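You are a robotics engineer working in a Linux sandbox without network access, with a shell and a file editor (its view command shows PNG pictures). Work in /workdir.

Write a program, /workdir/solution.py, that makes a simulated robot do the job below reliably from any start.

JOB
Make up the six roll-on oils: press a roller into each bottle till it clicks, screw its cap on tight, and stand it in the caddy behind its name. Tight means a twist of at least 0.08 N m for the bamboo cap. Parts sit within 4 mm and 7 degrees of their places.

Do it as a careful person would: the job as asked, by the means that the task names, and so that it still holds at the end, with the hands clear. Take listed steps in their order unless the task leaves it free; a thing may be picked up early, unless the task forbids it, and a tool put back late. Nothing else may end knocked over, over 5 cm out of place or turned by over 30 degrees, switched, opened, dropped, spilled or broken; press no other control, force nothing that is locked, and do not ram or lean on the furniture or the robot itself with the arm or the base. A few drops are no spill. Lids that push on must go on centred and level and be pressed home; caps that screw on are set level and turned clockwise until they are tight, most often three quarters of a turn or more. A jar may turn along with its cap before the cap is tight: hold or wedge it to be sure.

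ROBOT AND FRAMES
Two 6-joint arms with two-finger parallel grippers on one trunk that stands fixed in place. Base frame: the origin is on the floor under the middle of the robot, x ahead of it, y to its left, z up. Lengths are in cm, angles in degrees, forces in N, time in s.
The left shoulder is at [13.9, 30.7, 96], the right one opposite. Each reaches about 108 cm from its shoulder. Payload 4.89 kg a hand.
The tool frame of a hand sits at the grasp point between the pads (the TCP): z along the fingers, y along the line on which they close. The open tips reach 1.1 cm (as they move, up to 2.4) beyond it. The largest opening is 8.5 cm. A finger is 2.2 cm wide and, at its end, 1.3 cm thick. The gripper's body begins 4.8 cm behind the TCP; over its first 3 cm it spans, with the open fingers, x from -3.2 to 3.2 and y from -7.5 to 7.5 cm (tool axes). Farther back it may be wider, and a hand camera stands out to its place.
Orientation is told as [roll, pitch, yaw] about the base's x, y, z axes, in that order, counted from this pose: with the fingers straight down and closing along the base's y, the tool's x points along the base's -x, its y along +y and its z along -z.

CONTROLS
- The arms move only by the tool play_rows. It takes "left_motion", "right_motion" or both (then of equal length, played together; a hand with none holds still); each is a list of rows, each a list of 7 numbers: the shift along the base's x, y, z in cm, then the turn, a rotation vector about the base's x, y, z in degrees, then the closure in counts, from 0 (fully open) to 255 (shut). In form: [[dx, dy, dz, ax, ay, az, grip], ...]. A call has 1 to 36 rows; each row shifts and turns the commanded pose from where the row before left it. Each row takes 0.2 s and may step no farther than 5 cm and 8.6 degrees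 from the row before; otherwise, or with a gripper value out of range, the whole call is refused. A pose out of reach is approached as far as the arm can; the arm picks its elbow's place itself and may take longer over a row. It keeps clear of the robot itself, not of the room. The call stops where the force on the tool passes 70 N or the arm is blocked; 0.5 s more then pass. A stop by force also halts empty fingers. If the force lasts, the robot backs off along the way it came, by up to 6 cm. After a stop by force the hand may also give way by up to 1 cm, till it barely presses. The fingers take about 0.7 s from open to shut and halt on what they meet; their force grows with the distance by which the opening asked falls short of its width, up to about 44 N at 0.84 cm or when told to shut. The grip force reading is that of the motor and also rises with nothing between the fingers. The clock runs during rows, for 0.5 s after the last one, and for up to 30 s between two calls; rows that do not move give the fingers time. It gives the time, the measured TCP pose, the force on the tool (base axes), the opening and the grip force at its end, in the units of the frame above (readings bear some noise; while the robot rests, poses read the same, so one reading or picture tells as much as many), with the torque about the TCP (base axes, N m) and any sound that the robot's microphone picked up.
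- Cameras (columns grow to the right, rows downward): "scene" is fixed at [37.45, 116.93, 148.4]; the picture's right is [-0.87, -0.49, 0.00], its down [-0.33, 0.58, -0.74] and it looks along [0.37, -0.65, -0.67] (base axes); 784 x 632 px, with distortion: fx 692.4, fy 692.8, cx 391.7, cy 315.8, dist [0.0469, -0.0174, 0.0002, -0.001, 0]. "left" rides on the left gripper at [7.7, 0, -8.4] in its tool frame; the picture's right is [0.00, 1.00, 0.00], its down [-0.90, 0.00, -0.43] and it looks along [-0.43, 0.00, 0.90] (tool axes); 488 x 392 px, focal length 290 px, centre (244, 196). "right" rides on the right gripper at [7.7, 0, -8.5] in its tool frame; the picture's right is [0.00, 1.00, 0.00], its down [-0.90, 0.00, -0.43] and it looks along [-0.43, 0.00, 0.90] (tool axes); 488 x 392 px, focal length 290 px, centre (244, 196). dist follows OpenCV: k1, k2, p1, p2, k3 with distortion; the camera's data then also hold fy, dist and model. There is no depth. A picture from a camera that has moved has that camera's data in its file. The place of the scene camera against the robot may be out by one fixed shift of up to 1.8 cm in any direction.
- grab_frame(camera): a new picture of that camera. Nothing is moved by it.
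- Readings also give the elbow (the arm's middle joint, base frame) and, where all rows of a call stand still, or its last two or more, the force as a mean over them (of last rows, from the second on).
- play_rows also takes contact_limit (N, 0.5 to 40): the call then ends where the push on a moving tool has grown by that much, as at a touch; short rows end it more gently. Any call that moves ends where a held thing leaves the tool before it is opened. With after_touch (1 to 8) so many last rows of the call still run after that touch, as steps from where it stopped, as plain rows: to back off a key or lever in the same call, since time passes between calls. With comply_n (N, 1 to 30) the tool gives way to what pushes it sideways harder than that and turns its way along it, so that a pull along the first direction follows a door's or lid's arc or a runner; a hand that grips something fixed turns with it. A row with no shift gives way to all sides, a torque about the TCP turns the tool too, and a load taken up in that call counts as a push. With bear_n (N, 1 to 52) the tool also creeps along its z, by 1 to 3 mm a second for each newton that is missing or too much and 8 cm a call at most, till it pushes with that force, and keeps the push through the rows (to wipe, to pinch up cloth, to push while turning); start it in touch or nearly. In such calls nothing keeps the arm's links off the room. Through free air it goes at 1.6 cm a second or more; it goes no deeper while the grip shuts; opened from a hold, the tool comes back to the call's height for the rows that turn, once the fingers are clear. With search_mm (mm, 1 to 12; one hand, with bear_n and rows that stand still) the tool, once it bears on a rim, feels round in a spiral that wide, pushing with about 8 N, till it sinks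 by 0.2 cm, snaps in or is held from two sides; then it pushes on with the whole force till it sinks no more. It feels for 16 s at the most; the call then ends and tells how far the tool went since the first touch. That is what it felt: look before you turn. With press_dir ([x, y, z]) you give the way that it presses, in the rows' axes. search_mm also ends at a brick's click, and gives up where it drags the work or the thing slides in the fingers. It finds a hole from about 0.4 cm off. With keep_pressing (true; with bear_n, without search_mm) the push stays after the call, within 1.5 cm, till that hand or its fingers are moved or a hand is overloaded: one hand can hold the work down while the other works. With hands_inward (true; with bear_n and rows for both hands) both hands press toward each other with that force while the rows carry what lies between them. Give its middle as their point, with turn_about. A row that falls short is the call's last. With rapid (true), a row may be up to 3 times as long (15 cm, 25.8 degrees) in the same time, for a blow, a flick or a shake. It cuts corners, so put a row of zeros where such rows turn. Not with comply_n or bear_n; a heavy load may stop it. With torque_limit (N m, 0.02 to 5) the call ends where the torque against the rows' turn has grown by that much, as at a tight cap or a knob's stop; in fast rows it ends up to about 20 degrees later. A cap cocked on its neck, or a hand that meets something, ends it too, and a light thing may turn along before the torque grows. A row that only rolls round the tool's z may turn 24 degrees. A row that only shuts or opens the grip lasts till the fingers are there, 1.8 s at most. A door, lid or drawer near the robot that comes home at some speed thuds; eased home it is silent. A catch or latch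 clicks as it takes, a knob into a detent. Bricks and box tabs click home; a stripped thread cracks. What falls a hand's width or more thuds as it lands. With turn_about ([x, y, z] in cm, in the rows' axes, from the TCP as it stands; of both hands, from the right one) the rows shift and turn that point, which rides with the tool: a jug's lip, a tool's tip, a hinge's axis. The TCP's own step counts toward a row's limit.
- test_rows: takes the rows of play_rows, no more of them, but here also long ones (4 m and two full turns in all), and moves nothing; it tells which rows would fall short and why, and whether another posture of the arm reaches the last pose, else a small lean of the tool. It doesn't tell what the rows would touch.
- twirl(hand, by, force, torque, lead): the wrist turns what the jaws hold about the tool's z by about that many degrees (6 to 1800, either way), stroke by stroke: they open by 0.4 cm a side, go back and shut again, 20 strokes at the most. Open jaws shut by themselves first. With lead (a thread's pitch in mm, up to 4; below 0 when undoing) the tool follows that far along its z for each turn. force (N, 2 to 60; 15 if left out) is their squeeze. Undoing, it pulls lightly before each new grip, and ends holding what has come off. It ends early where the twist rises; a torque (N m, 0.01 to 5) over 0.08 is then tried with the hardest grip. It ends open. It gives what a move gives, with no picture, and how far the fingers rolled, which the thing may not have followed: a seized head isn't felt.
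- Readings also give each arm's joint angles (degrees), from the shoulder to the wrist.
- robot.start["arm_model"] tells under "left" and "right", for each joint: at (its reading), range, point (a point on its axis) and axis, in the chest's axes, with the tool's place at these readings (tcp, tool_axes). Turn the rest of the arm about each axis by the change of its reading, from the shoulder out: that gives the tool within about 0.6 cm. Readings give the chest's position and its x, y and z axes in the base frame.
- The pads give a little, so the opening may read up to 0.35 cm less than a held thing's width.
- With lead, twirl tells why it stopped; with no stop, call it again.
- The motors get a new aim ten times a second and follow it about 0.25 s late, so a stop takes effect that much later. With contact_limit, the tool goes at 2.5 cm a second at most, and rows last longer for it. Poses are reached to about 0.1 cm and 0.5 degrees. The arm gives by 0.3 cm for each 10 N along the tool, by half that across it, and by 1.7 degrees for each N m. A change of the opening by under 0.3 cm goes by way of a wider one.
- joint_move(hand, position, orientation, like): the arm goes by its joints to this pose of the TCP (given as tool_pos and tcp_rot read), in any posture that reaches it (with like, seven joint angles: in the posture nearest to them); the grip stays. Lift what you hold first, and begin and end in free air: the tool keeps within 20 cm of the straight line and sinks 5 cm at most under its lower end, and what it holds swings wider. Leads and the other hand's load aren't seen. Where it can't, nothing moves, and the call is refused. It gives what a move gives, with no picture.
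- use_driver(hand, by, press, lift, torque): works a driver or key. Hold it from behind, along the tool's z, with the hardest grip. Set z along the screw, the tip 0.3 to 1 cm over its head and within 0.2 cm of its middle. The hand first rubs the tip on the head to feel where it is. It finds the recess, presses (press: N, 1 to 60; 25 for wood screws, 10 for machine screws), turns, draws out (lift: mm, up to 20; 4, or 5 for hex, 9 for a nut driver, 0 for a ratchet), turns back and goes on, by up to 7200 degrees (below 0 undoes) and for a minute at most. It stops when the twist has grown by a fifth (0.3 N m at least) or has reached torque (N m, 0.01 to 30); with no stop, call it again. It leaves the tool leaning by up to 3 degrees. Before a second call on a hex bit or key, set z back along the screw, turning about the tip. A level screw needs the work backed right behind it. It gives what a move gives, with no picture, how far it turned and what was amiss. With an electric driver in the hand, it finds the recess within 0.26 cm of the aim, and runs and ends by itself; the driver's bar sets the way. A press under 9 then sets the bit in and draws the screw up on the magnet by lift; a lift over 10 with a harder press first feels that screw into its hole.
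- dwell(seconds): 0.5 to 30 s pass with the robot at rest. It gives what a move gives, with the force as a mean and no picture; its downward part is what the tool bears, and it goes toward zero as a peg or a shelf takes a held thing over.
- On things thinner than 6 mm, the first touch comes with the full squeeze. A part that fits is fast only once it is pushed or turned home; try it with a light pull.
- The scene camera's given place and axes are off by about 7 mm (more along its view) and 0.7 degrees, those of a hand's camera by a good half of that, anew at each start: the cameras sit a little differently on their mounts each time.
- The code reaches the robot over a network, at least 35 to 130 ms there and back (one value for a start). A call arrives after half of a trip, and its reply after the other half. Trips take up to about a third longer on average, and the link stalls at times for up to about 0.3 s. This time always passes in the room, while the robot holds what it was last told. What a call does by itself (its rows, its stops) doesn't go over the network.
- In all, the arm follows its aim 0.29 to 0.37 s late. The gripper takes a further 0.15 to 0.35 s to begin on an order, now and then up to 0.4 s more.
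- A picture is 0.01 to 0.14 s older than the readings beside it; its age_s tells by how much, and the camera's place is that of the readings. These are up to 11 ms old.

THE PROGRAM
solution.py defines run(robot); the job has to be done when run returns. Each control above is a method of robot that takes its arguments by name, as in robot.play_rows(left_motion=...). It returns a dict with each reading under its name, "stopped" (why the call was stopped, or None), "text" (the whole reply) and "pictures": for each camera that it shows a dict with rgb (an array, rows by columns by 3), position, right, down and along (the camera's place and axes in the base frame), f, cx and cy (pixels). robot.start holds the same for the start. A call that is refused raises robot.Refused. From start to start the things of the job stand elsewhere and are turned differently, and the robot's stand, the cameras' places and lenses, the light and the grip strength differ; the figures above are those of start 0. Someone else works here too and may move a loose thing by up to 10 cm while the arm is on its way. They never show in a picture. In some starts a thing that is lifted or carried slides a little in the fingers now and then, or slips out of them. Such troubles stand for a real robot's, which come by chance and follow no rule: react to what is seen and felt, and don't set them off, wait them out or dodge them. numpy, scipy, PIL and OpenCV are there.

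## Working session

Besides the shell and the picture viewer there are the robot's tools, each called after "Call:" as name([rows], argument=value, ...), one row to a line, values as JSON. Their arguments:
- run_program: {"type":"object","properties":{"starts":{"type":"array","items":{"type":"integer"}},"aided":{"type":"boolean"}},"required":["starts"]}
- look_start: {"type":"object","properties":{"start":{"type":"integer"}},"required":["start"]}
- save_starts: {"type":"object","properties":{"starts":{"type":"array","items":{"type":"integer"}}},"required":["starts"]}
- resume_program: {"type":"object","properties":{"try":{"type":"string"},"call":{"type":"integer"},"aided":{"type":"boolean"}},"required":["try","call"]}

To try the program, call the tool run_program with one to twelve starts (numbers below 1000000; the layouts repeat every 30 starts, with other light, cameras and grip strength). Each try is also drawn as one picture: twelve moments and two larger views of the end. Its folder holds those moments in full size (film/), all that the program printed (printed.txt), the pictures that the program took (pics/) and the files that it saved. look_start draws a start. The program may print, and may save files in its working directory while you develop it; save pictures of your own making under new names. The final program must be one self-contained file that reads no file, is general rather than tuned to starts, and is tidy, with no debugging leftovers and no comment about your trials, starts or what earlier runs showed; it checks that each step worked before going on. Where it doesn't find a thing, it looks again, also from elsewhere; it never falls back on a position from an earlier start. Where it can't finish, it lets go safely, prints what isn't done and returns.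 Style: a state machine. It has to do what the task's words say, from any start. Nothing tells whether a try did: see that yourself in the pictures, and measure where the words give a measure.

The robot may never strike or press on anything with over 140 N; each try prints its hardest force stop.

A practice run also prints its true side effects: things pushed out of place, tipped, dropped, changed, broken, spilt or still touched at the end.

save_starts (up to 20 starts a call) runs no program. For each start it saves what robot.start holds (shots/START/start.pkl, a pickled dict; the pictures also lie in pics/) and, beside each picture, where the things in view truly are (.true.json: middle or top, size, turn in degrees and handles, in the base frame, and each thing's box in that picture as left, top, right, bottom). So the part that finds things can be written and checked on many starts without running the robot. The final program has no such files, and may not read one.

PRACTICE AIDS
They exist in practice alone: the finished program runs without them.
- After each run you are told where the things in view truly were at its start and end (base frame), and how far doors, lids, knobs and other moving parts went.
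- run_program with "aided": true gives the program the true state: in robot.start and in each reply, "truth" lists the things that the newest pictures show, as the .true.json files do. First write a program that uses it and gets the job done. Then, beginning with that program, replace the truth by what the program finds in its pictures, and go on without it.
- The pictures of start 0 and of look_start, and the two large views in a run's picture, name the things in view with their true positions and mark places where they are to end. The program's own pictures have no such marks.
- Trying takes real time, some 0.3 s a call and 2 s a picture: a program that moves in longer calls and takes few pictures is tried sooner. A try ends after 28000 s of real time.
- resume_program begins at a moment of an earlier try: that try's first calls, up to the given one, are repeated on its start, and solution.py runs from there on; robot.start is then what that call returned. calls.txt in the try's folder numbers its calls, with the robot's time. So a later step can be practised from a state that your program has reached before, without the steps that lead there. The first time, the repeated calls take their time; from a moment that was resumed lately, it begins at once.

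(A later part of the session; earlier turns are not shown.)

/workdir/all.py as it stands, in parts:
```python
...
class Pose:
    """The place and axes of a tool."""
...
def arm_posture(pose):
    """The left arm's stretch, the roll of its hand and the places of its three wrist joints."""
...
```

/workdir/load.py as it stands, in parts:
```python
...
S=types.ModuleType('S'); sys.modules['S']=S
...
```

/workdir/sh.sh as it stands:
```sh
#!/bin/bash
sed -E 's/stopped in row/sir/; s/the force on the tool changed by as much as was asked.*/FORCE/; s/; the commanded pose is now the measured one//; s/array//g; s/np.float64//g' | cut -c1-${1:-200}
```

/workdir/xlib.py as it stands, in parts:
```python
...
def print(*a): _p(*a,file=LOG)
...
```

Call:
run_program(starts=[30,31,32,33,34,35,36,37,38,39,12,19], aided=true)

```text
start 30: the program ran to its end; ended at 1107 s after 449 calls; force stops 0; side effects: ro cap0 is still touched; picture: runs/016_start30/film.png
truly, at the start (base frame, cm): walnut oil caddy middle [91.2, 49.1, 75.6], turned -76.0 degrees; red roll-on bottle middle [77.2, 55.4, 77.7], turned -46.0 degrees; orange roll-on bottle middle [65.9, 48.5, 77.7], turned 58.0 degrees; yellow roll-on bottle middle [73.1, 47.9, 77.7], turned 28.0 degrees; green roll-on bottle middle [79.8, 41.8, 77.7], turned 107.0 degrees; blue roll-on bottle middle [66.8, 57.6, 77.7], turned -114.0 degrees; purple roll-on bottle middle [75.2, 60.9, 77.7], turned -91.0 degrees; roller insert middle [63.6, 73.8, 75.1], turned -122.0 degrees; bamboo cap middle [72.9, 29.1, 75.6], turned -96.0 degrees; roller insert middle [80.1, 60.6, 75.1], turned 129.0 degrees; bamboo cap middle [67.0, 30.8, 75.6], turned -120.0 degrees; roller insert middle [92.6, 73.6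, 75.1], turned 145.0 degrees; bamboo cap middle [73.8, 13.0, 75.6], turned -70.0 degrees; roller insert middle [92.8, 77.1, 75.1], turned -95.0 degrees; bamboo cap middle [67.6, 43.1, 75.6], turned -103.0 degrees; roller insert middle [83.2, 97.0, 75.1], turned 85.0 degrees
truly, at the end (base frame, cm): walnut oil caddy middle [91.2, 49.1, 75.6], turned -76.0 degrees; red roll-on bottle middle [89.0, 63.0, 78.7], turned -76.0 degrees; orange roll-on bottle middle [65.9, 48.5, 77.7], turned 58.0 degrees; yellow roll-on bottle middle [77.0, 46.7, 77.8], turned 34.0 degrees; green roll-on bottle middle [92.9, 46.7, 78.7], turned 107.0 degrees; blue roll-on bottle middle [66.8, 57.6, 77.7], turned -114.0 degrees; purple roll-on bottle middle [64.0, 19.9, 77.7], turned 179.0 degrees; roller insert middle [63.6, 73.8, 75.1], turned -122.0 degrees; bamboo cap middle [76.9, 46.9, 81.9], turned 0.0 degrees; bamboo cap middle [67.0, 30.8, 75.6], turned -120.0 degrees; roller insert middle [92.3, 73.4, 75.1], turned 146.0 degrees; bamboo cap middle [73.8, 13.0, 75.6], turned -70.0 degrees; bamboo cap middle [67.6, 43.1, 75.6], turned -103.0 degrees; roller insert middle [83.2, 97.0, 75.1], turned 85.0 degrees; bamboo cap middle [92.9, 46.7, 82.8], turned 16.0 degrees; bamboo cap middle [89.0, 63.0, 82.8], turned 0.0 degrees
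PRESS_ROLLER: the left hand didn't get to its place.
STOW: the oil doesn't go into its hole.
RECOVER: something is under the oil.
RECOVER: something is under the oil.
RECOVER: something is under the oil.
RECOVER: something is under the oil.
RECOVER: something is under the oil.
RECOVER: something is under the oil.
RECOVER: something is under the oil.
The hands aren't clear: something is under the oil.
Not done for the orange oil: roller, cap and caddy.
Not done for the yellow oil: caddy.
Not done for the blue oil: roller, cap and caddy.
Not done for the purple oil: roller, cap and caddy.
2 of 6 oils are made up and stand in the caddy.

start 31: the program ran to its end; ended at 1558 s after 633 calls; force stops 0; side effects: none; picture: runs/016_start31/film.png
truly, at the start (base frame, cm): walnut oil caddy middle [93.2, 49.8, 75.6], turned -89.0 degrees; red roll-on bottle middle [83.0, 38.3, 77.7], turned -101.0 degrees; orange roll-on bottle middle [75.3, 69.3, 77.7], turned -91.0 degrees; yellow roll-on bottle middle [76.4, 43.0, 77.7], turned 74.0 degrees; green roll-on bottle middle [75.5, 35.8, 77.7], turned -84.0 degrees; blue roll-on bottle middle [73.6, 49.6, 77.7], turned -78.0 degrees; purple roll-on bottle middle [72.1, 56.0, 77.7], turned -49.0 degrees; roller insert middle [91.7, 71.8, 75.1], turned -22.0 degrees; bamboo cap middle [70.0, 39.4, 75.6], turned -72.0 degrees; roller insert middle [68.3, 60.4, 75.1], turned -44.0 degrees; bamboo cap middle [68.7, 29.7, 75.6], turned -54.0 degrees; roller insert middle [81.1, 51.2, 75.1], turned 96.0 degrees; bamboo cap middle [74.7, 13.1, 75.6], turned 104.0 degrees; roller insert middle [66.1, 87.7, 75.1], turned 47.0 degrees; bamboo cap middle [77.8, 30.3, 75.6], turned -63.0 degrees; roller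 insert middle [87.5, 74.2, 75.1], turned -26.0 degrees
truly, at the end (base frame, cm): walnut oil caddy middle [93.2, 49.8, 75.6], turned -89.0 degrees; red roll-on bottle middle [94.3, 63.9, 78.7], turned -81.0 degrees; orange roll-on bottle middle [94.3, 58.3, 78.7], turned -79.0 degrees; yellow roll-on bottle middle [94.4, 52.7, 78.7], turned 28.0 degrees; green roll-on bottle middle [94.4, 47.1, 78.7], turned -37.0 degrees; blue roll-on bottle middle [94.5, 41.5, 78.7], turned -80.0 degrees; purple roll-on bottle middle [94.6, 35.8, 78.7], turned -36.0 degrees; bamboo cap middle [94.5, 41.5, 82.8], turned 47.0 degrees; bamboo cap middle [94.6, 35.8, 82.8], turned 65.0 degrees; bamboo cap middle [94.4, 47.1, 82.8], turned -121.0 degrees; bamboo cap middle [94.4, 52.7, 82.8], turned 74.0 degrees; bamboo cap middle [94.3, 63.9, 82.8], turned 26.0 degrees; bamboo cap middle [94.3, 58.3, 82.8], turned 40.0 degrees; roller holder middle [75.5, 80.5, 74.9], turned -90.0 degrees; clay saucer middle [67.0, -26.0, 74.6], turned -90.0 degrees; tall bamboo frame middle [84.2, -18.0, 75.5], turned 180.0 degrees
6 of 6 oils are made up and stand in the caddy.

start 32: the program ran to its end; ended at 1683 s after 680 calls; force stops 0; side effects: none; picture: runs/016_start32/film.png
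truly, at the start (base frame, cm): walnut oil caddy middle [93.1, 49.0, 75.6], turned -106.0 degrees; red roll-on bottle middle [79.4, 56.6, 77.7], turned -61.0 degrees; orange roll-on bottle middle [66.2, 64.6, 77.7], turned 147.0 degrees; yellow roll-on bottle middle [78.4, 43.8, 77.7], turned 108.0 degrees; green roll-on bottle middle [76.6, 37.3, 77.7], turned -55.0 degrees; blue roll-on bottle middle [73.1, 65.5, 77.7], turned -98.0 degrees; purple roll-on bottle middle [78.8, 63.8, 77.7], turned -83.0 degrees; roller insert middle [86.9, 74.7, 75.1], turned -60.0 degrees; bamboo cap middle [67.3, 34.4, 75.6], turned -71.0 degrees; roller insert middle [87.8, 84.9, 75.1], turned -128.0 degrees; bamboo cap middle [66.0, 26.6, 75.6], turned -125.0 degrees; roller insert middle [69.2, 52.1, 75.1], turned -52.0 degrees; bamboo cap middle [68.6, 16.6, 75.6], turned -61.0 degrees; roller insert middle [64.4, 51.8, 75.1], turned 20.0 degrees; bamboo cap middle [75.4, 28.1, 75.6], turned -91.0 degrees; roller insert middle [92.3, 74.8, 75.1], turned -119.0 degrees
truly, at the end (base frame, cm): walnut oil caddy middle [93.1, 49.0, 75.6], turned -106.0 degrees; red roll-on bottle middle [98.3, 62.2, 78.7], turned -91.0 degrees; orange roll-on bottle middle [96.6, 56.7, 78.7], turned 148.0 degrees; yellow roll-on bottle middle [95.0, 51.4, 78.7], turned 124.0 degrees; green roll-on bottle middle [93.3, 45.9, 78.7], turned -69.0 degrees; blue roll-on bottle middle [91.8, 40.7, 78.7], turned -158.0 degrees; purple roll-on bottle middle [90.3, 35.3, 78.7], turned -113.0 degrees; bamboo cap middle [90.3, 35.3, 82.8], turned 78.0 degrees; bamboo cap middle [98.3, 62.2, 82.8], turned -46.0 degrees; bamboo cap middle [96.6, 56.7, 82.9], turned 65.0 degrees; bamboo cap middle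 [95.0, 51.4, 82.8], turned 14.0 degrees; bamboo cap middle [93.3, 45.9, 82.8], turned -108.0 degrees; bamboo cap middle [91.8, 40.7, 82.8], turned -17.0 degrees; roller holder middle [75.5, 80.5, 74.9], turned -90.0 degrees
PRESS_ROLLER: the roller is no longer in the fingers.
6 of 6 oils are made up and stand in the caddy.

start 33: the program ran to its end; ended at 1517 s after 653 calls; force stops 0; side effects: none; picture: runs/016_start33/film.png
truly, at the start (base frame, cm): walnut oil caddy middle [87.1, 50.1, 75.6], turned -90.0 degrees; red roll-on bottle middle [78.5, 52.6, 77.7], turned -69.0 degrees; orange roll-on bottle middle [71.0, 61.9, 77.7], turned -126.0 degrees; yellow roll-on bottle middle [79.3, 41.2, 77.7], turned 106.0 degrees; green roll-on bottle middle [73.1, 43.2, 77.7], turned -120.0 degrees; blue roll-on bottle middle [66.7, 47.2, 77.7], turned -133.0 degrees; purple roll-on bottle middle [86.0, 71.3, 77.7], turned -17.0 degrees; roller insert middle [73.9, 56.9, 75.1], turned -123.0 degrees; bamboo cap middle [68.5, 30.3, 75.6], turned -25.0 degrees; roller insert middle [95.2, 52.7, 75.1], turned -177.0 degrees; bamboo cap middle [85.5, 18.3, 75.6], turned 175.0 degrees; roller insert middle [66.6, 73.0, 75.1], turned -103.0 degrees; bamboo cap middle [71.8, 15.7, 75.6], turned -79.0 degrees; roller insert middle [97.4, 73.5, 75.1], turned 63.0 degrees; bamboo cap middle [77.3, 30.8, 75.6], turned -114.0 degrees; roller insert middle [71.5, 51.5, 75.1], turned -13.0 degrees
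truly, at the end (base frame, cm): walnut oil caddy middle [87.1, 50.1, 75.6], turned -90.0 degrees; red roll-on bottle middle [88.3, 64.2, 78.7], turned -53.0 degrees; orange roll-on bottle middle [88.2, 58.6, 78.7], turned -106.0 degrees; yellow roll-on bottle middle [88.2, 53.0, 78.7], turned 105.0 degrees; green roll-on bottle middle [88.3, 47.4, 78.7], turned -90.0 degrees; blue roll-on bottle middle [88.4, 41.8, 78.7], turned -103.0 degrees; purple roll-on bottle middle [88.3, 36.1, 78.7], turned -77.0 degrees; bamboo cap middle [88.3, 47.4, 82.8], turned 79.0 degrees; bamboo cap middle [88.3, 64.2, 82.8], turned -81.0 degrees; bamboo cap middle [88.2, 58.6, 82.8], turned 28.0 degrees; bamboo cap middle [88.3, 36.1, 82.8], turned -54.0 degrees; bamboo cap middle [88.4, 41.8, 82.8], turned -129.0 degrees; bamboo cap middle [88.2, 53.0, 82.8], turned -30.0 degrees; roller holder middle [75.5, 80.5, 74.9], turned -90.0 degrees
6 of 6 oils are made up and stand in the caddy.

start 34: the program ran to its end; ended at 1538 s after 643 calls; force stops 0; side effects: none; picture: runs/016_start34/film.png
truly, at the start (base frame, cm): walnut oil caddy middle [93.0, 50.8, 75.6], turned -92.0 degrees; red roll-on bottle middle [80.7, 51.7, 77.7], turned -30.0 degrees; orange roll-on bottle middle [64.6, 60.9, 77.7], turned -104.0 degrees; yellow roll-on bottle middle [83.1, 46.6, 77.7], turned -60.0 degrees; green roll-on bottle middle [66.9, 48.7, 77.7], turned -91.0 degrees; blue roll-on bottle middle [69.5, 61.9, 77.7], turned -118.0 degrees; purple roll-on bottle middle [72.8, 48.1, 77.7], turned -106.0 degrees; roller insert middle [85.4, 59.5, 75.1], turned 103.0 degrees; bamboo cap middle [82.8, 37.1, 75.6], turned -71.0 degrees; roller insert middle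 [70.6, 53.3, 75.1], turned -150.0 degrees; bamboo cap middle [73.3, 25.2, 75.6], turned -55.0 degrees; roller insert middle [70.7, 67.9, 75.1], turned 151.0 degrees; bamboo cap middle [66.9, 20.5, 75.6], turned -76.0 degrees; roller insert middle [80.4, 93.3, 75.1], turned 3.0 degrees; bamboo cap middle [71.4, 41.6, 75.6], turned 45.0 degrees; roller insert middle [81.9, 64.9, 75.1], turned -132.0 degrees
truly, at the end (base frame, cm): walnut oil caddy middle [93.0, 50.8, 75.6], turned -92.0 degrees; red roll-on bottle middle [94.7, 64.8, 78.7], turned -16.0 degrees; orange roll-on bottle middle [94.6, 59.2, 78.7], turned -75.0 degrees; yellow roll-on bottle middle [94.3, 53.7, 78.7], turned -16.0 degrees; green roll-on bottle middle [94.2, 48.1, 78.7], turned -61.0 degrees; blue roll-on bottle middle [94.0, 42.4, 78.7], turned -102.0 degrees; purple roll-on bottle middle [93.7, 36.7, 78.7], turned -124.0 degrees; bamboo cap middle [94.3, 53.7, 82.8], turned 17.0 degrees; bamboo cap middle [93.7, 36.7, 82.8], turned 18.0 degrees; bamboo cap middle [94.2, 48.1, 82.8], turned 29.0 degrees; bamboo cap middle [94.0, 42.4, 82.8], turned 164.0 degrees; bamboo cap middle [94.6, 59.2, 82.8], turned 32.0 degrees; bamboo cap middle [94.7, 64.8, 82.8], turned 29.0 degrees; roller holder middle [75.5, 80.5, 74.9], turned -90.0 degrees; tall bamboo frame middle [84.2, -18.0, 75.5], turned 180.0 degrees
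6 of 6 oils are made up and stand in the caddy.

start 35: the program ran to its end; ended at 1551 s after 668 calls; force stops 0; side effects: none; picture: runs/016_start35/film.png
truly, at the start (base frame, cm): walnut oil caddy middle [91.2, 52.3, 75.6], turned -80.0 degrees; red roll-on bottle middle [76.4, 53.9, 77.7], turned -161.0 degrees; orange roll-on bottle middle [64.7, 52.9, 77.7], turned -103.0 degrees; yellow roll-on bottle middle [74.4, 42.6, 77.7], turned -52.0 degrees; green roll-on bottle middle [63.9, 48.0, 77.7], turned -71.0 degrees; blue roll-on bottle middle [70.7, 57.4, 77.7], turned -98.0 degrees; purple roll-on bottle middle [77.7, 59.5, 77.7], turned -103.0 degrees; roller insert middle [63.6, 61.4, 75.1], turned -174.0 degrees; bamboo cap middle [67.9, 41.7, 75.6], turned -105.0 degrees; roller insert middle [74.2, 95.5, 75.1], turned -43.0 degrees; bamboo cap middle [71.3, 24.2, 75.6], turned -94.0 degrees; roller insert middle [63.3, 73.9, 75.1], turned -34.0 degrees; bamboo cap middle [85.3, 12.6, 75.6], turned -57.0 degrees; roller insert middle [82.6, 92.6, 75.1], turned -8.0 degrees; bamboo cap middle [75.8, 36.0, 75.6], turned -146.0 degrees; roller insert middle [77.8, 71.3, 76.1], turned 95.0 degrees
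truly, at the end (base frame, cm): walnut oil caddy middle [91.2, 52.3, 75.6], turned -80.0 degrees; red roll-on bottle middle [90.0, 66.4, 78.7], turned -146.0 degrees; orange roll-on bottle middle [91.0, 60.8, 78.7], turned -88.0 degrees; yellow roll-on bottle middle [92.0, 55.3, 78.7], turned -53.0 degrees; green roll-on bottle middle [92.9, 49.8, 78.7], turned -27.0 degrees; blue roll-on bottle middle [94.0, 44.3, 78.7], turned -67.0 degrees; purple roll-on bottle middle [94.9, 38.7, 78.7], turned -127.0 degrees; bamboo cap middle [92.9, 49.8, 82.8], turned 29.0 degrees; bamboo cap middle [94.0, 44.3, 82.8], turned 41.0 degrees; bamboo cap middle [91.0, 60.8, 82.8], turned 92.0 degrees; bamboo cap middle [90.0, 66.4, 82.8], turned 4.0 degrees; bamboo cap middle [94.9, 38.7, 82.8], turned -38.0 degrees; bamboo cap middle [92.0, 55.3, 82.8], turned -27.0 degrees; roller holder middle [76.1, 76.1, 74.9], turned -100.0 degrees
6 of 6 oils are made up and stand in the caddy.

start 36: the program ran to its end; ended at 1501 s after 661 calls; force stops 0; side effects: none; picture: runs/016_start36/film.png
truly, at the start (base frame, cm): walnut oil caddy middle [90.8, 51.4, 75.6], turned -80.0 degrees; red roll-on bottle middle [75.9, 46.5, 77.7], turned -78.0 degrees; orange roll-on bottle middle [69.9, 65.6, 77.7], turned 32.0 degrees; yellow roll-on bottle middle [77.4, 36.8, 77.7], turned -37.0 degrees; green roll-on bottle middle [70.4, 37.9, 77.7], turned -110.0 degrees; blue roll-on bottle middle [68.7, 46.8, 77.7], turned -116.0 degrees; purple roll-on bottle middle [80.6, 51.6, 77.7], turned -68.0 degrees; roller insert middle [90.1, 75.5, 75.1], turned -153.0 degrees; bamboo cap middle [69.5, 33.0, 75.6], turned -102.0 degrees; roller insert middle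 [80.5, 62.4, 75.1], turned -139.0 degrees; bamboo cap middle [65.3, 27.2, 75.6], turned -98.0 degrees; roller insert middle [76.2, 92.9, 75.1], turned -145.0 degrees; bamboo cap middle [83.6, 20.0, 75.6], turned -24.0 degrees; roller insert middle [73.9, 50.5, 75.1], turned -14.0 degrees; bamboo cap middle [83.2, 26.3, 75.6], turned -74.0 degrees; roller insert middle [74.5, 62.1, 75.1], turned 39.0 degrees
truly, at the end (base frame, cm): walnut oil caddy middle [90.8, 51.4, 75.6], turned -80.0 degrees; red roll-on bottle middle [89.8, 65.5, 78.7], turned -64.0 degrees; orange roll-on bottle middle [90.7, 59.9, 78.7], turned 63.0 degrees; yellow roll-on bottle middle [91.5, 54.5, 78.7], turned -22.0 degrees; green roll-on bottle middle [92.5, 49.0, 78.7], turned -82.0 degrees; blue roll-on bottle middle [93.5, 43.5, 78.7], turned -70.0 degrees; purple roll-on bottle middle [94.3, 37.9, 78.7], turned -83.0 degrees; bamboo cap middle [92.5, 49.0, 82.8], turned 47.0 degrees; bamboo cap middle [93.5, 43.5, 82.8], turned 27.0 degrees; bamboo cap middle [89.8, 65.5, 82.8], turned 80.0 degrees; bamboo cap middle [94.3, 37.9, 82.8], turned 0.0 degrees; bamboo cap middle [90.7, 59.9, 82.8], turned 57.0 degrees; bamboo cap middle [91.5, 54.5, 82.8], turned 21.0 degrees; tall bamboo frame middle [84.2, -18.0, 75.5], turned 180.0 degrees; roller holder middle [75.5, 80.5, 74.9], turned -90.0 degrees
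6 of 6 oils are made up and stand in the caddy.

start 37: the program ran to its end; ended at 1732 s after 741 calls; force stops 0; side effects: none; picture: runs/016_start37/film.png
truly, at the start (base frame, cm): walnut oil caddy middle [92.4, 52.8, 75.6], turned -103.0 degrees; red roll-on bottle middle [79.7, 50.4, 77.7], turned -94.0 degrees; orange roll-on bottle middle [65.7, 62.5, 77.7], turned -126.0 degrees; yellow roll-on bottle middle [78.3, 43.9, 77.7], turned -16.0 degrees; green roll-on bottle middle [68.0, 49.4, 77.7], turned -92.0 degrees; blue roll-on bottle middle [72.7, 66.3, 77.7], turned -162.0 degrees; purple roll-on bottle middle [78.0, 61.2, 77.7], turned -52.0 degrees; roller insert middle [65.1, 68.6, 75.1], turned -172.0 degrees; bamboo cap middle [69.4, 34.4, 75.6], turned 163.0 degrees; roller insert middle [64.9, 78.9, 75.1], turned 124.0 degrees; bamboo cap middle [76.9, 37.3, 75.6], turned -56.0 degrees; roller insert middle [87.2, 86.4, 75.1], turned -85.0 degrees; bamboo cap middle [68.4, 20.9, 75.6], turned 159.0 degrees; roller insert middle [68.2, 88.4, 75.1], turned 143.0 degrees; bamboo cap middle [74.6, 32.1, 75.6], turned -124.0 degrees; roller insert middle [72.8, 58.8, 75.1], turned -126.0 degrees
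truly, at the end (base frame, cm): walnut oil caddy middle [92.4, 52.8, 75.6], turned -103.0 degrees; red roll-on bottle middle [96.5, 66.3, 78.7], turned -124.0 degrees; orange roll-on bottle middle [95.3, 60.8, 78.7], turned -125.0 degrees; yellow roll-on bottle middle [94.1, 55.3, 78.7], turned -19.0 degrees; green roll-on bottle middle [92.8, 49.9, 78.7], turned -75.0 degrees; blue roll-on bottle middle [91.6, 44.4, 78.7], turned -162.0 degrees; purple roll-on bottle middle [90.5, 38.8, 78.7], turned -67.0 degrees; bamboo cap middle [92.8, 49.9, 82.8], turned -108.0 degrees; bamboo cap middle [90.5, 38.8, 82.8], turned -11.0 degrees; bamboo cap middle [94.1, 55.3, 82.8], turned -97.0 degrees; bamboo cap middle [91.6, 44.4, 82.8], turned -20.0 degrees; bamboo cap middle [95.3, 60.8, 82.8], turned 123.0 degrees; bamboo cap middle [96.5, 66.3, 82.8], turned 168.0 degrees; roller holder middle [75.5, 80.5, 74.9], turned -90.0 degrees
PRESS_ROLLER: the left fingers didn't close on a roller.
6 of 6 oils are made up and stand in the caddy.

start 38: the program ran to its end; ended at 1085 s after 457 calls; force stops 0; side effects: ro bottle blue is still touched; picture: runs/016_start38/film.png
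truly, at the start (base frame, cm): walnut oil caddy middle [91.6, 51.0, 75.6], turned -92.0 degrees; red roll-on bottle middle [77.6, 47.9, 77.7], turned 98.0 degrees; orange roll-on bottle middle [73.5, 61.1, 77.7], turned -126.0 degrees; yellow roll-on bottle middle [74.8, 41.5, 77.7], turned -55.0 degrees; green roll-on bottle middle [63.4, 47.6, 77.7], turned -65.0 degrees; blue roll-on bottle middle [72.9, 53.0, 77.7], turned -122.0 degrees; purple roll-on bottle middle [81.3, 53.6, 77.7], turned -105.0 degrees; roller insert middle [77.0, 70.3, 75.1], turned 99.0 degrees; bamboo cap middle [64.2, 37.6, 75.6], turned -138.0 degrees; roller insert middle [68.5, 62.7, 75.1], turned -138.0 degrees; bamboo cap middle [63.3, 27.3, 75.6], turned -98.0 degrees; roller insert middle [80.9, 70.7, 75.1], turned -119.0 degrees; bamboo cap middle [85.8, 30.1, 75.6], turned -111.0 degrees; roller insert middle [82.2, 62.3, 75.1], turned -3.0 degrees; bamboo cap middle [82.3, 39.0, 75.6], turned 180.0 degrees; roller insert middle [62.7, 84.2, 75.1], turned 83.0 degrees
truly, at the end (base frame, cm): walnut oil caddy middle [91.6, 51.0, 75.6], turned -92.0 degrees; red roll-on bottle middle [93.3, 64.9, 78.7], turned 48.0 degrees; orange roll-on bottle middle [93.0, 59.4, 78.7], turned -111.0 degrees; yellow roll-on bottle middle [92.9, 53.7, 78.7], turned -57.0 degrees; green roll-on bottle middle [63.4, 47.6, 77.7], turned -65.0 degrees; blue roll-on bottle middle [77.2, 29.0, 77.7], turned -139.0 degrees; purple roll-on bottle middle [92.4, 37.0, 78.7], turned -121.0 degrees; bamboo cap middle [64.2, 37.6, 75.6], turned -138.0 degrees; roller insert middle [68.5, 62.7, 75.1], turned -138.0 degrees; bamboo cap middle [63.3, 27.3, 75.6], turned -98.0 degrees; bamboo cap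 middle [92.4, 37.0, 82.8], turned -66.0 degrees; bamboo cap middle [93.3, 64.9, 82.8], turned -106.0 degrees; roller insert middle [62.7, 84.2, 75.1], turned 83.0 degrees; bamboo cap middle [92.9, 53.7, 82.8], turned 44.0 degrees; bamboo cap middle [93.0, 59.4, 82.8], turned 9.0 degrees; leaflet middle [111.3, 43.3, 87.3], turned -97.0 degrees
CLAMP: something is under the bottle.
RECOVER: something is under the bottle.
RECOVER: something is under the bottle.
RECOVER: something is under the bottle.
RECOVER: something is under the bottle.
RECOVER: something is under the bottle.
RECOVER: something is under the bottle.
RECOVER: something is under the bottle.
RECOVER: something is under the bottle.
The hands aren't clear: something is under the bottle.
Not done for the green oil: roller, cap and caddy.
Not done for the blue oil: roller, cap and caddy.
4 of 6 oils are made up and stand in the caddy.

start 39: the program ran to its end; ended at 1510 s after 650 calls; force stops 0; side effects: none; picture: runs/016_start39/film.png
truly, at the start (base frame, cm): walnut oil caddy middle [91.6, 54.9, 75.6], turned -90.0 degrees; red roll-on bottle middle [80.0, 49.3, 77.7], turned -75.0 degrees; orange roll-on bottle middle [67.3, 60.1, 77.7], turned -92.0 degrees; yellow roll-on bottle middle [81.8, 39.9, 77.7], turned -83.0 degrees; green roll-on bottle middle [63.2, 52.8, 77.7], turned -111.0 degrees; blue roll-on bottle middle [68.5, 54.0, 77.7], turned -92.0 degrees; purple roll-on bottle middle [78.5, 53.7, 77.7], turned -92.0 degrees; roller insert middle [84.5, 51.4, 75.1], turned -62.0 degrees; bamboo cap middle [72.4, 39.3, 75.6], turned -65.0 degrees; roller insert middle [83.3, 44.5, 75.1], turned -161.0 degrees; bamboo cap middle [71.1, 26.5, 75.6],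 turned -67.0 degrees; roller insert middle [80.8, 62.8, 75.1], turned 77.0 degrees; bamboo cap middle [71.9, 15.4, 75.6], turned -124.0 degrees; roller insert middle [77.3, 62.9, 75.1], turned 35.0 degrees; bamboo cap middle [84.3, 32.9, 75.6], turned -112.0 degrees; roller insert middle [71.6, 69.6, 75.1], turned -131.0 degrees
truly, at the end (base frame, cm): walnut oil caddy middle [91.6, 54.9, 75.6], turned -90.0 degrees; red roll-on bottle middle [92.6, 68.9, 78.7], turned -120.0 degrees; orange roll-on bottle middle [92.7, 63.3, 78.7], turned -78.0 degrees; yellow roll-on bottle middle [92.7, 57.6, 78.7], turned -84.0 degrees; green roll-on bottle middle [92.7, 52.1, 78.7], turned -96.0 degrees; blue roll-on bottle middle [92.8, 46.4, 78.7], turned -16.0 degrees; purple roll-on bottle middle [92.8, 40.8, 78.7], turned -92.0 degrees; bamboo cap middle [92.8, 40.8, 82.8], turned 10.0 degrees; bamboo cap middle [92.8, 46.4, 82.8], turned 73.0 degrees; bamboo cap middle [92.7, 63.3, 82.8], turned -19.0 degrees; bamboo cap middle [92.7, 57.6, 82.8], turned -23.0 degrees; bamboo cap middle [92.6, 68.9, 82.8], turned 16.0 degrees; bamboo cap middle [92.7, 52.1, 82.8], turned 26.0 degrees; roller holder middle [75.5, 80.5, 74.9], turned -90.0 degrees
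TIDY: the left fingers didn't close on a roller.
6 of 6 oils are made up and stand in the caddy.

start 12: the program ran to its end; ended at 1614 s after 693 calls; force stops 0; side effects: none; picture: runs/016_start12/film.png
truly, at the start (base frame, cm): walnut oil caddy middle [90.5, 48.4, 75.6], turned -93.0 degrees; red roll-on bottle middle [81.0, 51.1, 77.7], turned -53.0 degrees; orange roll-on bottle middle [64.6, 50.2, 77.7], turned -81.0 degrees; yellow roll-on bottle middle [79.9, 42.5, 77.7], turned -90.0 degrees; green roll-on bottle middle [69.4, 43.7, 77.7], turned -52.0 degrees; blue roll-on bottle middle [75.3, 55.9, 77.7], turned -75.0 degrees; purple roll-on bottle middle [81.3, 60.1, 77.7], turned 22.0 degrees; roller insert middle [90.8, 71.0, 75.1], turned 118.0 degrees; bamboo cap middle [64.3, 36.3, 75.6], turned -85.0 degrees; roller insert middle [64.7, 55.9, 75.1], turned 20.0 degrees; bamboo cap middle [85.0, 22.5, 75.6], turned -61.0 degrees; roller insert middle [91.8, 97.5, 75.1], turned -133.0 degrees; bamboo cap middle [69.5, 21.5, 75.6], turned 61.0 degrees; roller insert middle [70.8, 58.1, 75.1], turned -82.0 degrees; bamboo cap middle [81.3, 31.7, 75.6], turned -99.0 degrees; roller insert middle [68.1, 69.2, 75.1], turned 97.0 degrees
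truly, at the end (base frame, cm): walnut oil caddy middle [90.5, 48.4, 75.6], turned -93.0 degrees; red roll-on bottle middle [92.6, 62.3, 78.7], turned -54.0 degrees; orange roll-on bottle middle [92.3, 56.8, 78.7], turned -47.0 degrees; yellow roll-on bottle middle [91.9, 51.1, 78.7], turned -89.0 degrees; green roll-on bottle middle [91.6, 45.6, 78.7], turned -35.0 degrees; blue roll-on bottle middle [91.2, 40.0, 78.7], turned -36.0 degrees; purple roll-on bottle middle [90.8, 34.4, 78.7], turned -10.0 degrees; bamboo cap middle [92.3, 56.8, 82.9], turned 58.0 degrees; bamboo cap middle [90.8, 34.4, 82.8], turned 3.0 degrees; bamboo cap middle [91.6, 45.6, 82.8], turned 165.0 degrees; bamboo cap middle [92.6, 62.3, 82.8], turned -3.0 degrees; bamboo cap middle [91.9, 51.1, 82.8], turned -14.0 degrees; bamboo cap middle [91.2, 40.0, 82.8], turned -52.0 degrees; roller holder middle [75.5, 80.5, 74.9], turned -90.0 degrees
6 of 6 oils are made up and stand in the caddy.

start 19: the program ran to its end; ended at 1331 s after 584 calls; force stops 0; side effects: ro bottle blue is still touched; picture: runs/016_start19/film.png
truly, at the start (base frame, cm): walnut oil caddy middle [90.0, 52.3, 75.6], turned -90.0 degrees; red roll-on bottle middle [77.2, 53.0, 77.7], turned -32.0 degrees; orange roll-on bottle middle [71.8, 58.2, 77.7], turned -157.0 degrees; yellow roll-on bottle middle [73.1, 48.1, 77.7], turned -84.0 degrees; green roll-on bottle middle [71.3, 39.8, 77.7], turned -87.0 degrees; blue roll-on bottle middle [65.6, 45.5, 77.7], turned -111.0 degrees; purple roll-on bottle middle [78.7, 62.1, 77.7], turned -88.0 degrees; roller insert middle [96.5, 74.6, 75.1], turned 142.0 degrees; bamboo cap middle [83.6, 25.2, 75.6], turned -121.0 degrees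; roller insert middle [76.7, 58.1, 75.1], turned -21.0 degrees; bamboo cap middle [73.1, 26.5, 75.6], turned -69.0 degrees; roller insert middle [81.9, 56.7, 75.1], turned 164.0 degrees; bamboo cap middle [83.8, 9.9, 75.6], turned -100.0 degrees; roller insert middle [76.2, 66.6, 75.1], turned -19.0 degrees; bamboo cap middle [76.4, 42.0, 75.6], turned -124.0 degrees; roller insert middle [97.7, 65.5, 75.1], turned 152.0 degrees
truly, at the end (base frame, cm): walnut oil caddy middle [90.0, 52.3, 75.6], turned -90.0 degrees; red roll-on bottle middle [91.2, 66.3, 78.7], turned -28.0 degrees; orange roll-on bottle middle [91.3, 60.8, 78.7], turned -146.0 degrees; yellow roll-on bottle middle [91.2, 55.0, 78.7], turned -85.0 degrees; green roll-on bottle middle [91.2, 49.5, 78.7], turned -57.0 degrees; blue roll-on bottle middle [76.8, 28.9, 77.8], turned -124.0 degrees; purple roll-on bottle middle [91.1, 38.3, 78.7], turned -123.0 degrees; bamboo cap middle [91.2, 66.3, 82.8], turned 20.0 degrees; bamboo cap middle [91.2, 55.0, 82.8], turned 50.0 degrees; bamboo cap middle [83.8, 9.9, 75.6], turned -100.0 degrees; bamboo cap middle [91.1, 38.3, 82.8], turned -37.0 degrees; bamboo cap middle [91.3, 60.8, 82.8], turned 16.0 degrees; roller insert middle [82.1, 91.0, 75.1], turned 62.0 degrees; bamboo cap middle [91.2, 49.5, 82.8], turned 50.0 degrees
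CLAMP: something is under the bottle.
RECOVER: something is under the bottle.
RECOVER: something is under the bottle.
RECOVER: something is under the bottle.
RECOVER: something is under the bottle.
RECOVER: something is under the bottle.
RECOVER: something is under the bottle.
RECOVER: something is under the bottle.
RECOVER: something is under the bottle.
The hands aren't clear: something is under the bottle.
Not done for the blue oil: roller, cap and caddy.
5 of 6 oils are made up and stand in the caddy.
```

```bash
cd /workdir; for k in 38 19; do echo "--- $k"; grep -m1 -B12 "something is under" runs/016_start$k/log.txt | ./sh.sh 230; done; echo --- 30;  grep -m1 -B8 "didn't get to its" runs/016_start30/log.txt | ./sh.sh 230; grep -m1 -B60 "doesn't go into" runs/016_start30/log.txt | head -30 | ./sh.sh 230
```

```text
--- 38
  #414 t1005.3 l 18r [72.87, 54.66, 89.11] [-0.1, 0.1, -89.4] F [-0.3, 0.2, -0.7] Tz -0.02 w 8.48 0.0  
FOUND ('bottle', 'blue', ([72.77, 52.95, 77.65]), 0, ('blue r', 'err', ([-0.13, -0.05, -0.05]), 'tilt', 0)) cpu 1.512
== clamp call 415 None ('bottle', 'blue', ([72.77, 52.95, 77.65]))
  #416 t1007.9 r 3r [54.47, 10.49, 78.6] [0.6, 82.0, -149.6] F [0.0, 0.2, -0.4] Tz 0.01 w 4.64 0.0  
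  #417 t1012.5 l 18r [72.72, 53.0, 85.76] [0.1, 0.3, 14.6] F [-0.5, -1.0, 0.1] Tz -0.02 w 8.48 0.0  
  #418 t1014.0 l 1r [72.72, 53.01, 85.75] [0.3, 0.1, 14.6] F [-0.4, 0.4, -0.3] Tz 0.0 w 3.9 0.1  
  #419 t1017.1 l 12r [72.76, 52.9, 80.74] [-0.1, -0.1, 15.1] F [0.4, -0.5, -0.9] Tz 0.02 w 3.9 0.1 {'contact_limit': 4} 
  #420 t1018.5 l 1r [72.76, 52.9, 80.75] [-0.1, -0.2, 15.1] F [-0.8, 1.0, 0.6] Tz -0.01 w 2.61 40.8  
  #421 t1022.8 l 17r [64.01, 16.09, 89.3] [-0.1, -0.2, -59.7] F [-0.7, -0.5, -1.0] Tz 0.05 w 2.61 40.8  
  #422 t1026.9 l 17r [63.98, 16.08, 81.89] [-0.2, -0.2, -60.2] F [1.1, -0.4, -0.2] Tz 0.01 w 2.61 40.3 {'contact_limit': 4} 
  #423 t1028.3 l 17r [64.01, 16.12, 81.84] [-0.1, -0.2, -60.2] F [0.0, -0.8, 0.3] Tz 0.0 w 2.61 40.7 {'contact_limit': 3} ["sir 3 (left hand): FORCE
FEEL bottle 1.09 xy [0.02 0.1 ] lean 0 click True
!! MISHAP clamp Mishap('something is under the bottle')
--- 19
== clamp call 541 None ('bottle', 'blue', ([65.5 , 45.45, 77.67]))
  #542 t1254.8 r 3r [54.39, 18.41, 78.67] [0.3, 81.8, -149.9] F [0.6, -0.8, 0.5] Tz 0.0 w 4.64 0.0  
  #543 t1259.2 l 18r [65.65, 45.48, 85.74] [0.3, 0.2, 14.8] F [-0.5, -0.5, 0.4] Tz 0.01 w 8.52 0.0  
  #544 t1260.9 l 1r [65.65, 45.47, 85.75] [0.3, 0.2, 14.7] F [0.8, 0.2, -0.7] Tz -0.01 w 3.91 0.2  
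  #545 t1264.0 l 12r [65.44, 45.47, 80.79] [0.2, -0.3, 15.2] F [-0.2, 0.3, -1.1] Tz -0.01 w 3.91 0.1 {'contact_limit': 4} 
  #546 t1265.5 l 1r [65.44, 45.47, 80.8] [0.2, -0.2, 15.2] F [-0.1, -0.3, 0.0] Tz 0.0 w 2.54 23.3  
  #547 t1267.7 l 7r [71.24, 43.89, 81.85] [0.3, -0.2, 15.2] F [-0.7, -0.4, 2.2] Tz -0.01 w 2.54 22.9  
  #548 t1271.2 l 14r [63.89, 23.86, 89.38] [-0.4, 0.0, -60.1] F [-0.2, 1.2, -0.9] Tz 0.01 w 2.54 23.0  
  #549 t1275.3 l 17r [64.13, 24.21, 81.95] [0.0, -0.2, -60.1] F [0.2, 0.0, -0.7] Tz 0.01 w 2.54 22.7 {'contact_limit': 4} 
  #550 t1276.4 l 2r [64.03, 24.1, 82.03] [0.0, -0.2, -60.1] F [0.1, -0.2, -0.2] Tz -0.04 w 2.54 22.5  
  #551 t1277.7 l 17r [63.96, 24.11, 81.87] [0.0, -0.2, -60.1] F [0.2, 0.3, -0.2] Tz -0.01 w 2.54 22.5 {'contact_limit': 3} ["sir 3 (left hand): FORCE
FEEL bottle 1.07 xy [-0.01  0.06] lean 0 click True
!! MISHAP clamp Mishap('something is under the bottle')
--- 30
  #158 t386.5 l 18r [90.35, 72.28, 86.27] [-0.3, -5.3, 28.5] F [-0.3, 0.9, 0.0] Tz 0.0 w 8.5 0.1  
  #160 t391.1 l 18r [91.98, 71.79, 86.45] [-8.9, 5.0, 137.9] F [0.1, -0.4, -0.4] Tz 0.01 w 8.5 0.1  
FOUND ('roller', '', ([92.65, 73.53, 75.09]), 0, ('roller', 'err', ([ 0.05, -0.07, -0.01]), 'tilt', 0)) cpu 2.388
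== press_roller call 161 purple ('roller', '', ([92.65, 73.53, 75.09]))
  #162 t397.7 l 36r [92.09, 72.26, 83.54] [-5.9, 4.4, 48.1] F [0.0, 0.1, 0.6] Tz -0.01 w 8.5 0.2  ['left hand out of reach, approached as far as the arm can: row 13 (row 13: joint 3 at its end (1 is at the shoulder); short by 0.2 
  #163 t398.7 l 1r [92.08, 72.26, 83.56] [-5.9, 4.4, 48.2] F [1.4, 0.5, 0.2] Tz 0.02 w 8.5 0.0  
  #164 t400.5 l 1r [92.08, 72.25, 83.55] [-5.9, 4.4, 48.2] F [0.0, 1.1, 0.1] Tz 0.02 w 2.82 0.1  
  #165 t401.7 l 23r [91.87, 72.3, 83.08] [-6.0, 3.8, 37.4] F [0.1, -1.0, -0.2] Tz -0.01 w 2.82 0.1 {'contact_limit': 4} ['left hand out of reach, approached as far as the arm can: row 2 (row 2: joint 3 at its end (1 is at the shou
!! MISHAP press_roller Mishap("the left hand didn't get to its place")
  #368 t873.5 l 1r [63.98, 11.96, 84.35] [0.0, -0.3, 131.9] F [2.2, 1.5, 0.9] Tz -0.01 w 2.59 39.4  
  #369 t877.3 l 14r [64.02, 12.0, 84.1] [0.0, 0.0, -163.2] F [2.5, 2.6, 2.8] Tz -0.01 w 2.59 38.9 {'bear_n': 4, 'torque_limit': 0.13} 
  #370 t878.6 l 1r [63.97, 11.99, 83.95] [0.0, 0.0, -162.9] F [0.8, 0.0, -0.8] Tz 0.02 w 3.59 0.1  
  #371 t882.2 l 14r [63.97, 11.96, 83.9] [0.3, -0.1, 131.9] F [0.1, 0.0, -0.3] Tz 0.0 w 3.59 0.0  
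  #372 t883.4 l 2r [63.98, 11.94, 83.99] [0.3, -0.1, 131.9] F [0.5, -0.2, 0.2] Tz 0.0 w 3.59 0.0  
  #373 t884.8 l 1r [64.03, 11.98, 84.01] [0.2, -0.1, 131.9] F [0.6, 0.1, -0.2] Tz -0.02 w 2.62 34.3  
  #374 t887.0 l 14r [63.97, 12.0, 83.9] [0.3, 0.0, -1.0] F [-0.6, 0.1, 0.6] Tz -0.02 w 2.62 34.6 {'bear_n': 4, 'torque_limit': 0.13} ['sir 8 (left hand): the torque grew by the amount asked']
  #375 t890.4 l 13r [64.02, 11.95, 83.89] [0.2, 0.0, -20.9] F [-1.2, 1.5, -0.6] Tz 0.42 w 2.62 34.4  
  #376 t891.8 l 1r [64.02, 11.96, 83.9] [0.2, 0.0, -21.6] F [0.0, 0.4, -0.1] Tz -0.04 w 3.57 0.1  
screw 743.027 0.42 0.682
== stow call 376 yellow ('cap', '', ([72.9 , 29.05, 75.52]))
  #377 t893.2 r 1r [62.82, 11.36, 77.39] [-0.7, 82.0, -150.8] F [-0.1, 0.5, -0.5] Tz 0.04 w 4.56 0.1  
  #378 t895.6 r 8r [54.2, 6.3, 78.75] [-0.7, 82.0, -150.8] F [-0.3, -0.1, 0.2] Tz 0.01 w 4.56 0.1  
  #379 t898.3 l 9r [63.97, 11.96, 87.96] [0.2, -0.2, -60.0] F [0.7, -0.1, -0.5] Tz 0.03 w 3.57 0.0  
  #380 t899.9 l 1r [63.97, 11.96, 87.96] [0.2, -0.2, -60.0] F [-1.0, 0.4, 0.5] Tz 0.01 w 3.88 0.0  
  #381 t902.7 l 10r [63.92, 12.03, 84.01] [-0.2, 0.1, -60.0] F [-0.1, 0.6, -0.2] Tz 0.01 w 3.88 0.0 {'contact_limit': 4} 
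  #382 t904.3 l 1r [63.92, 12.03, 84.02] [-0.2, 0.1, -60.0] F [-0.2, 0.3, 0.3] Tz -0.04 w 2.55 45.4  
  #383 t906.8 l 8r [71.63, 16.56, 85.1] [-0.7, 0.1, -60.0] F [-2.7, -1.0, 4.9] Tz 0.0 w 2.62 45.3  
  #384 t910.8 l 16r [86.07, 49.38, 92.7] [0.5, 0.0, 14.7] F [0.8, 0.2, -1.1] Tz 0.02 w 2.62 44.4  
  #386 t913.8 l 10r [91.58, 52.04, 89.9] [0.2, 0.0, 60.1] F [0.3, -0.5, 0.0] Tz 0.01 w 2.62 44.2  
caddy Block(top=([91.12, 49.04, 77.17]), yaw=(283.7475), size=(35.0, 8.0, 3.2)) 0.792 Block(top=([91.14, 49.04, 77.17]), yaw=(283.8), size=(35.0, 8.0, 3.2))
  #388 t916.7 l 6r [91.56, 51.93, 88.23] [-0.2, 0.2, 60.1] F [-0.6, 0.3, 1.5] Tz 0.0 w 2.62 44.5 {'contact_limit': 4} 
  #389 t917.9 l 2r [91.58, 52.06, 88.21] [-0.2, 0.3, 60.1] F [1.2, -0.7, 0.3] Tz -0.02 w 2.62 45.4  
  #390 t919.2 l 31r [91.6, 52.03, 88.21] [-0.2, 0.2, 60.1] F [-0.2, 0.3, 0.0] Tz 0.01 w 2.62 44.8 {'contact_limit': 3} ["sir 4 (left hand): FORCE
FEEL oil 3.19 xy [0.01 0.04] lean 0 click True
  #391 t936.6 l 4r [91.6, 52.06, 88.23] [-0.3, 0.5, 59.0] F [0.1, -0.1, 2.8] Tz 0.04 w 2.56 45.3 {'bear_n': 5, 'search_mm': 2, 'press_dir': [0, 0, -1]} ['the left tool went since the first touch: [-0.03, 0.06, 0.01]']
  #392 t938.0 l 3r [91.76, 52.43, 88.25] [-0.2, 0.2, 60.9] F [0.0, -1.4, 3.6] Tz -0.03 w 2.56 44.7 {'contact_limit': 4} 
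  #393 t939.2 l 31r [91.79, 52.43, 88.26] [-0.2, 0.1, 60.9] F [0.4, -0.5, 1.0] Tz 0.01 w 2.56 44.6 {'contact_limit': 3} ["sir 3 (left hand): FORCE
FEEL oil 3.24 xy [-0.03  0.05] lean 0 click True
  #394 t956.6 l 4r [91.87, 52.35, 88.24] [0.4, -0.5, 59.8] F [-1.7, 1.5, 4.5] Tz 0.03 w 2.56 45.0 {'bear_n': 5, 'search_mm': 2, 'press_dir': [0, 0, -1]} ['the left tool went since the first touch: [0.01, -0.09, -0.04]']
```

```bash
cd /workdir && cat > an12.py <<'E'
import glob,re,sys,collections,numpy as np
np.set_printoptions(precision=2,suppress=True,linewidth=200)
D=collections.defaultdict(list)
for f in sum((sorted(glob.glob(f'runs/{a}_*/log.txt')) for a in sys.argv[1:]),[]):
    st=None; first=True
    for l in open(f):
        if l.startswith('=='): st=l.split()[1]; first=True
        if l.startswith('FEEL') and first:
            D[st,l.split()[1]].append((float(l.split()[2]),f.split('/')[1])); first=False
for k,v in D.items():
    h=np.array([x[0] for x in v]); print(k,len(h),'median',np.median(h),'top',np.sort(h)[::-1][:16],'low',np.sort(h)[:3])
E
python an12.py 014; echo; python an12.py 016; grep -h -B6 "no longer" runs/016_start32/log.txt | ./sh.sh 200
```

```text
('gauge', 'None') 12 median -0.0975 top [ 0.36  0.12  0.09  0.07 -0.04 -0.05 -0.15 -0.2  -0.22 -0.31 -0.33 -0.35] low [-0.35 -0.33 -0.31]
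('clamp', 'bottle') 75 median 0.0 top [0.25 0.03 0.03 0.03 0.02 0.02 0.02 0.02 0.02 0.02 0.02 0.02 0.02 0.02 0.02 0.02] low [-0.04 -0.03 -0.03]
('press_roller', 'roller') 71 median 0.01 top [0.83 0.82 0.81 0.81 0.8  0.79 0.79 0.79 0.78 0.78 0.78 0.76 0.75 0.65 0.28 0.04] low [-0.02 -0.02 -0.02]
('seat_cap', 'cap') 71 median 0.35 top [1.33 1.32 1.3  1.28 1.25 0.5  0.48 0.48 0.47 0.47 0.46 0.46 0.46 0.46 0.46 0.46] low [-0.06 -0.06 -0.05]
('stow', 'oil') 66 median 0.01 top [1.98 1.95 1.95 1.94 1.94 1.92 1.91 1.91 1.86 0.03 0.03 0.02 0.02 0.02 0.02 0.02] low [-0.04 -0.04 -0.02]
('stow', 'bottle') 4 median 0.01 top [ 1.96  0.02  0.   -0.01] low [-0.01  0.    0.02]
('clamp', 'oil') 1 median 0.14 top [0.14] low [0.14]
('tidy', 'bottle') 1 median 0.226 top [0.23] low [0.23]
('tidy', 'roller') 1 median 0.01 top [0.01] low [0.01]

('gauge', 'None') 12 median -0.1605 top [ 0.37  0.22  0.09  0.08  0.04 -0.11 -0.21 -0.21 -0.25 -0.26 -0.35 -0.4 ] low [-0.4  -0.35 -0.26]
('clamp', 'bottle') 71 median 0.0 top [1.09 1.07 0.18 0.04 0.03 0.03 0.03 0.03 0.03 0.02 0.02 0.02 0.02 0.02 0.02 0.02] low [-0.04 -0.03 -0.03]
('press_roller', 'roller') 66 median 0.01 top [0.93 0.82 0.81 0.8  0.8  0.79 0.79 0.79 0.78 0.78 0.76 0.66 0.38 0.04 0.03 0.03] low [-0.03 -0.02 -0.02]
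('seat_cap', 'cap') 66 median 0.0 top [1.43 1.38 1.34 1.33 1.31 1.31 1.29 1.28 1.28 1.25 0.5  0.49 0.45 0.42 0.41 0.4 ] low [-0.35 -0.05 -0.05]
('stow', 'oil') 66 median 0.005 top [3.19 1.98 1.95 1.95 1.94 1.91 1.89 1.88 1.88 1.84 1.79 1.01 0.03 0.03 0.03 0.03] low [-0.04 -0.03 -0.03]
('tidy', 'roller') 3 median 0.01 top [0.08 0.01 0.  ] low [0.   0.01 0.08]
('recover', 'bottle') 16 median 1.08 top [1.11 1.11 1.1  1.1  1.1  1.1  1.1  1.08 1.08 1.07 1.07 1.07 1.06 1.06 1.05 1.05] low [1.05 1.05 1.06]
('finish', 'bottle') 2 median 1.08 top [1.1  1.06] low [1.06 1.1 ]
('recover', 'oil') 7 median 1.14 top [1.17 1.17 1.15 1.14 1.14 1.14 1.13] low [1.13 1.14 1.14]
('finish', 'oil') 1 median 1.14 top [1.14] low [1.14]
('tidy', 'cap') 1 median -0.01 top [-0.01] low [-0.01]
  #415 t1052.1 l 19r [64.49, 51.71, 80.2] [-0.2, 0.0, 15.1] F [-0.1, 0.3, 0.0] Tz 0.0 w 8.51 0.0  
  #416 t1053.7 l 1r [64.5, 51.7, 80.2] [-0.2, 0.0, 15.1] F [0.4, -0.3, 0.7] Tz 0.01 w 2.75 0.0  
  #417 t1056.1 l 8r [64.42, 51.77, 77.49] [-0.2, 0.0, 15.1] F [-0.3, -0.5, -1.0] Tz 0.0 w 2.75 0.0 {'contact_limit': 4} 
  #418 t1057.5 l 1r [64.38, 51.85, 77.51] [-0.2, 0.0, 15.1] F [-0.1, 0.9, 1.1] Tz 0.03 w 1.53 32.6  
  #419 t1059.8 l 7r [71.13, 50.0, 78.44] [-0.2, 0.0, 15.1] F [0.1, -0.1, 0.0] Tz 0.01 w 1.53 32.8  
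  #420 t1062.0 l 12r [71.5, 37.99, 86.14] [0.4, 0.4, 5.4] F [-0.5, 0.6, -0.7] Tz -0.01 w 0.03 26.7  ['sir 8 (left hand): the held thing left the tool']
!! MISHAP press_roller Mishap('the roller is no longer in the fingers')
```

```bash
cd /workdir && grep -h "out of reach" runs/01[46]_*/log.txt | cut -c1-420; grep -A12 "#160 " runs/016_start30/log.txt | ./sh.sh 150 | tail -4; grep -n "FOUND ('roller', '', array(\[92" runs/016_start30/log.txt | cut -c1-100; python - <<'E'
from load import *
def P(p,a): return S.Pose(np.array(p),S.Rotation.from_euler('xyz',a,degrees=True).as_matrix()@S.DOWN)
for p,a in (([91.98, 71.79, 86.45],[-8.9, 5.0, 137.9]),([92.09, 72.26, 83.54],[-5.9, 4.4, 48.1]),([91.87, 72.3, 83.08],[-6.0, 3.8, 37.4])): print(S.arm_posture(P(p,a))[:2])
E
```

```text
  #591 t1371.3 l 20r [89.62, 94.46, 85.24] [-16.9, 0.6, 118.0] F [-0.7, -0.5, 0.0] Tz 0.01 w 8.5 0.2  ['left hand out of reach, approached as far as the arm can: row 6 (row 6: joint 3 at its end (1 is at the shoulder); short by 0.6 cm and 7.0 d']
  #162 t397.7 l 36r [92.09, 72.26, 83.54] [-5.9, 4.4, 48.1] F [0.0, 0.1, 0.6] Tz -0.01 w 8.5 0.2  ['left hand out of reach, approached as far as the arm can: row 13 (row 13: joint 3 at its end (1 is at the shoulder); short by 0.2 cm and 4.0']
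  #165 t401.7 l 23r [91.87, 72.3, 83.08] [-6.0, 3.8, 37.4] F [0.1, -1.0, -0.2] Tz -0.01 w 2.82 0.1 {'contact_limit': 4} ['left hand out of reach, approached as far as the arm can: row 2 (row 2: joint 3 at its end (1 is at the shoulder); short by 0.4 cm and 5.0 d']
  #167 t404.0 l 6r [91.75, 72.1, 85.37] [-6.0, 3.4, 37.4] F [0.5, -0.5, -0.3] Tz 0.0 w 3.84 0.1  ['left hand out of reach, approached as far as the arm can: row 1 (row 1: joint 3 at its end (1 is at the shoulder); short by 2.3 cm and 0.0 d']
  #229 t546.8 l 35r [92.12, 75.43, 84.19] [-7.0, 7.0, 75.5] F [-0.1, -0.7, -1.4] Tz 0.0 w 8.5 0.1  ['left hand out of reach, approached as far as the arm can: row 10 (row 10: joint 3 at its end (1 is at the shoulder); short by 0.3 cm and 4.0']
  #231 t552.7 l 24r [92.47, 76.19, 79.26] [-4.6, 16.0, -155.7] F [0.4, 0.1, -0.6] Tz 0.02 w 2.82 0.0 {'contact_limit': 4} ['left hand out of reach, approached as far as the arm can: row 17 (row 17: joint 6 at its end (1 is at the shoulder); short by 0.4 cm and 9.0']
  #166 t403.0 l 1r [91.87, 72.3, 83.08] [-6.0, 3.8, 37.4] F [0.3, -0.4, 0.2] Tz 0.02 w 3.84 0.1  
  #167 t404.0 l 6r [91.75, 72.1, 85.37] [-6.0, 3.4, 37.4] F [0.5, -0.5, -0.3] Tz 0.0 w 3.84 0.1  ['left hand out of reach, approached as far as the ar
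  #168 t405.4 r 1r [62.93, 19.28, 77.35] [0.4, 82.0, -149.7] F [0.3, 0.2, 0.3] Tz 0.01 w 4.59 0.1  
  #169 t407.6 r 7r [54.42, 14.55, 78.79] [0.4, 82.0, -149.7] F [-0.5, 0.4, 0.3] Tz 0.01 w 4.59 0.1  
161:FOUND ('roller', '', array([92.65, 73.53, 75.09]), 0, ('roller', 'err', array([ 0.05, -0.07, -0.
220:FOUND ('roller', '', array([92.82, 76.97, 75.09]), 0, ('roller', 'err', array([ 0.02, -0.12, -0.
(np.float64(76.86412914610536), np.float64(110.48311616745121))
(np.float64(81.64485448385777), np.float64(18.566010894763178))
(np.float64(81.71569798193246), np.float64(7.862211067718525))
```

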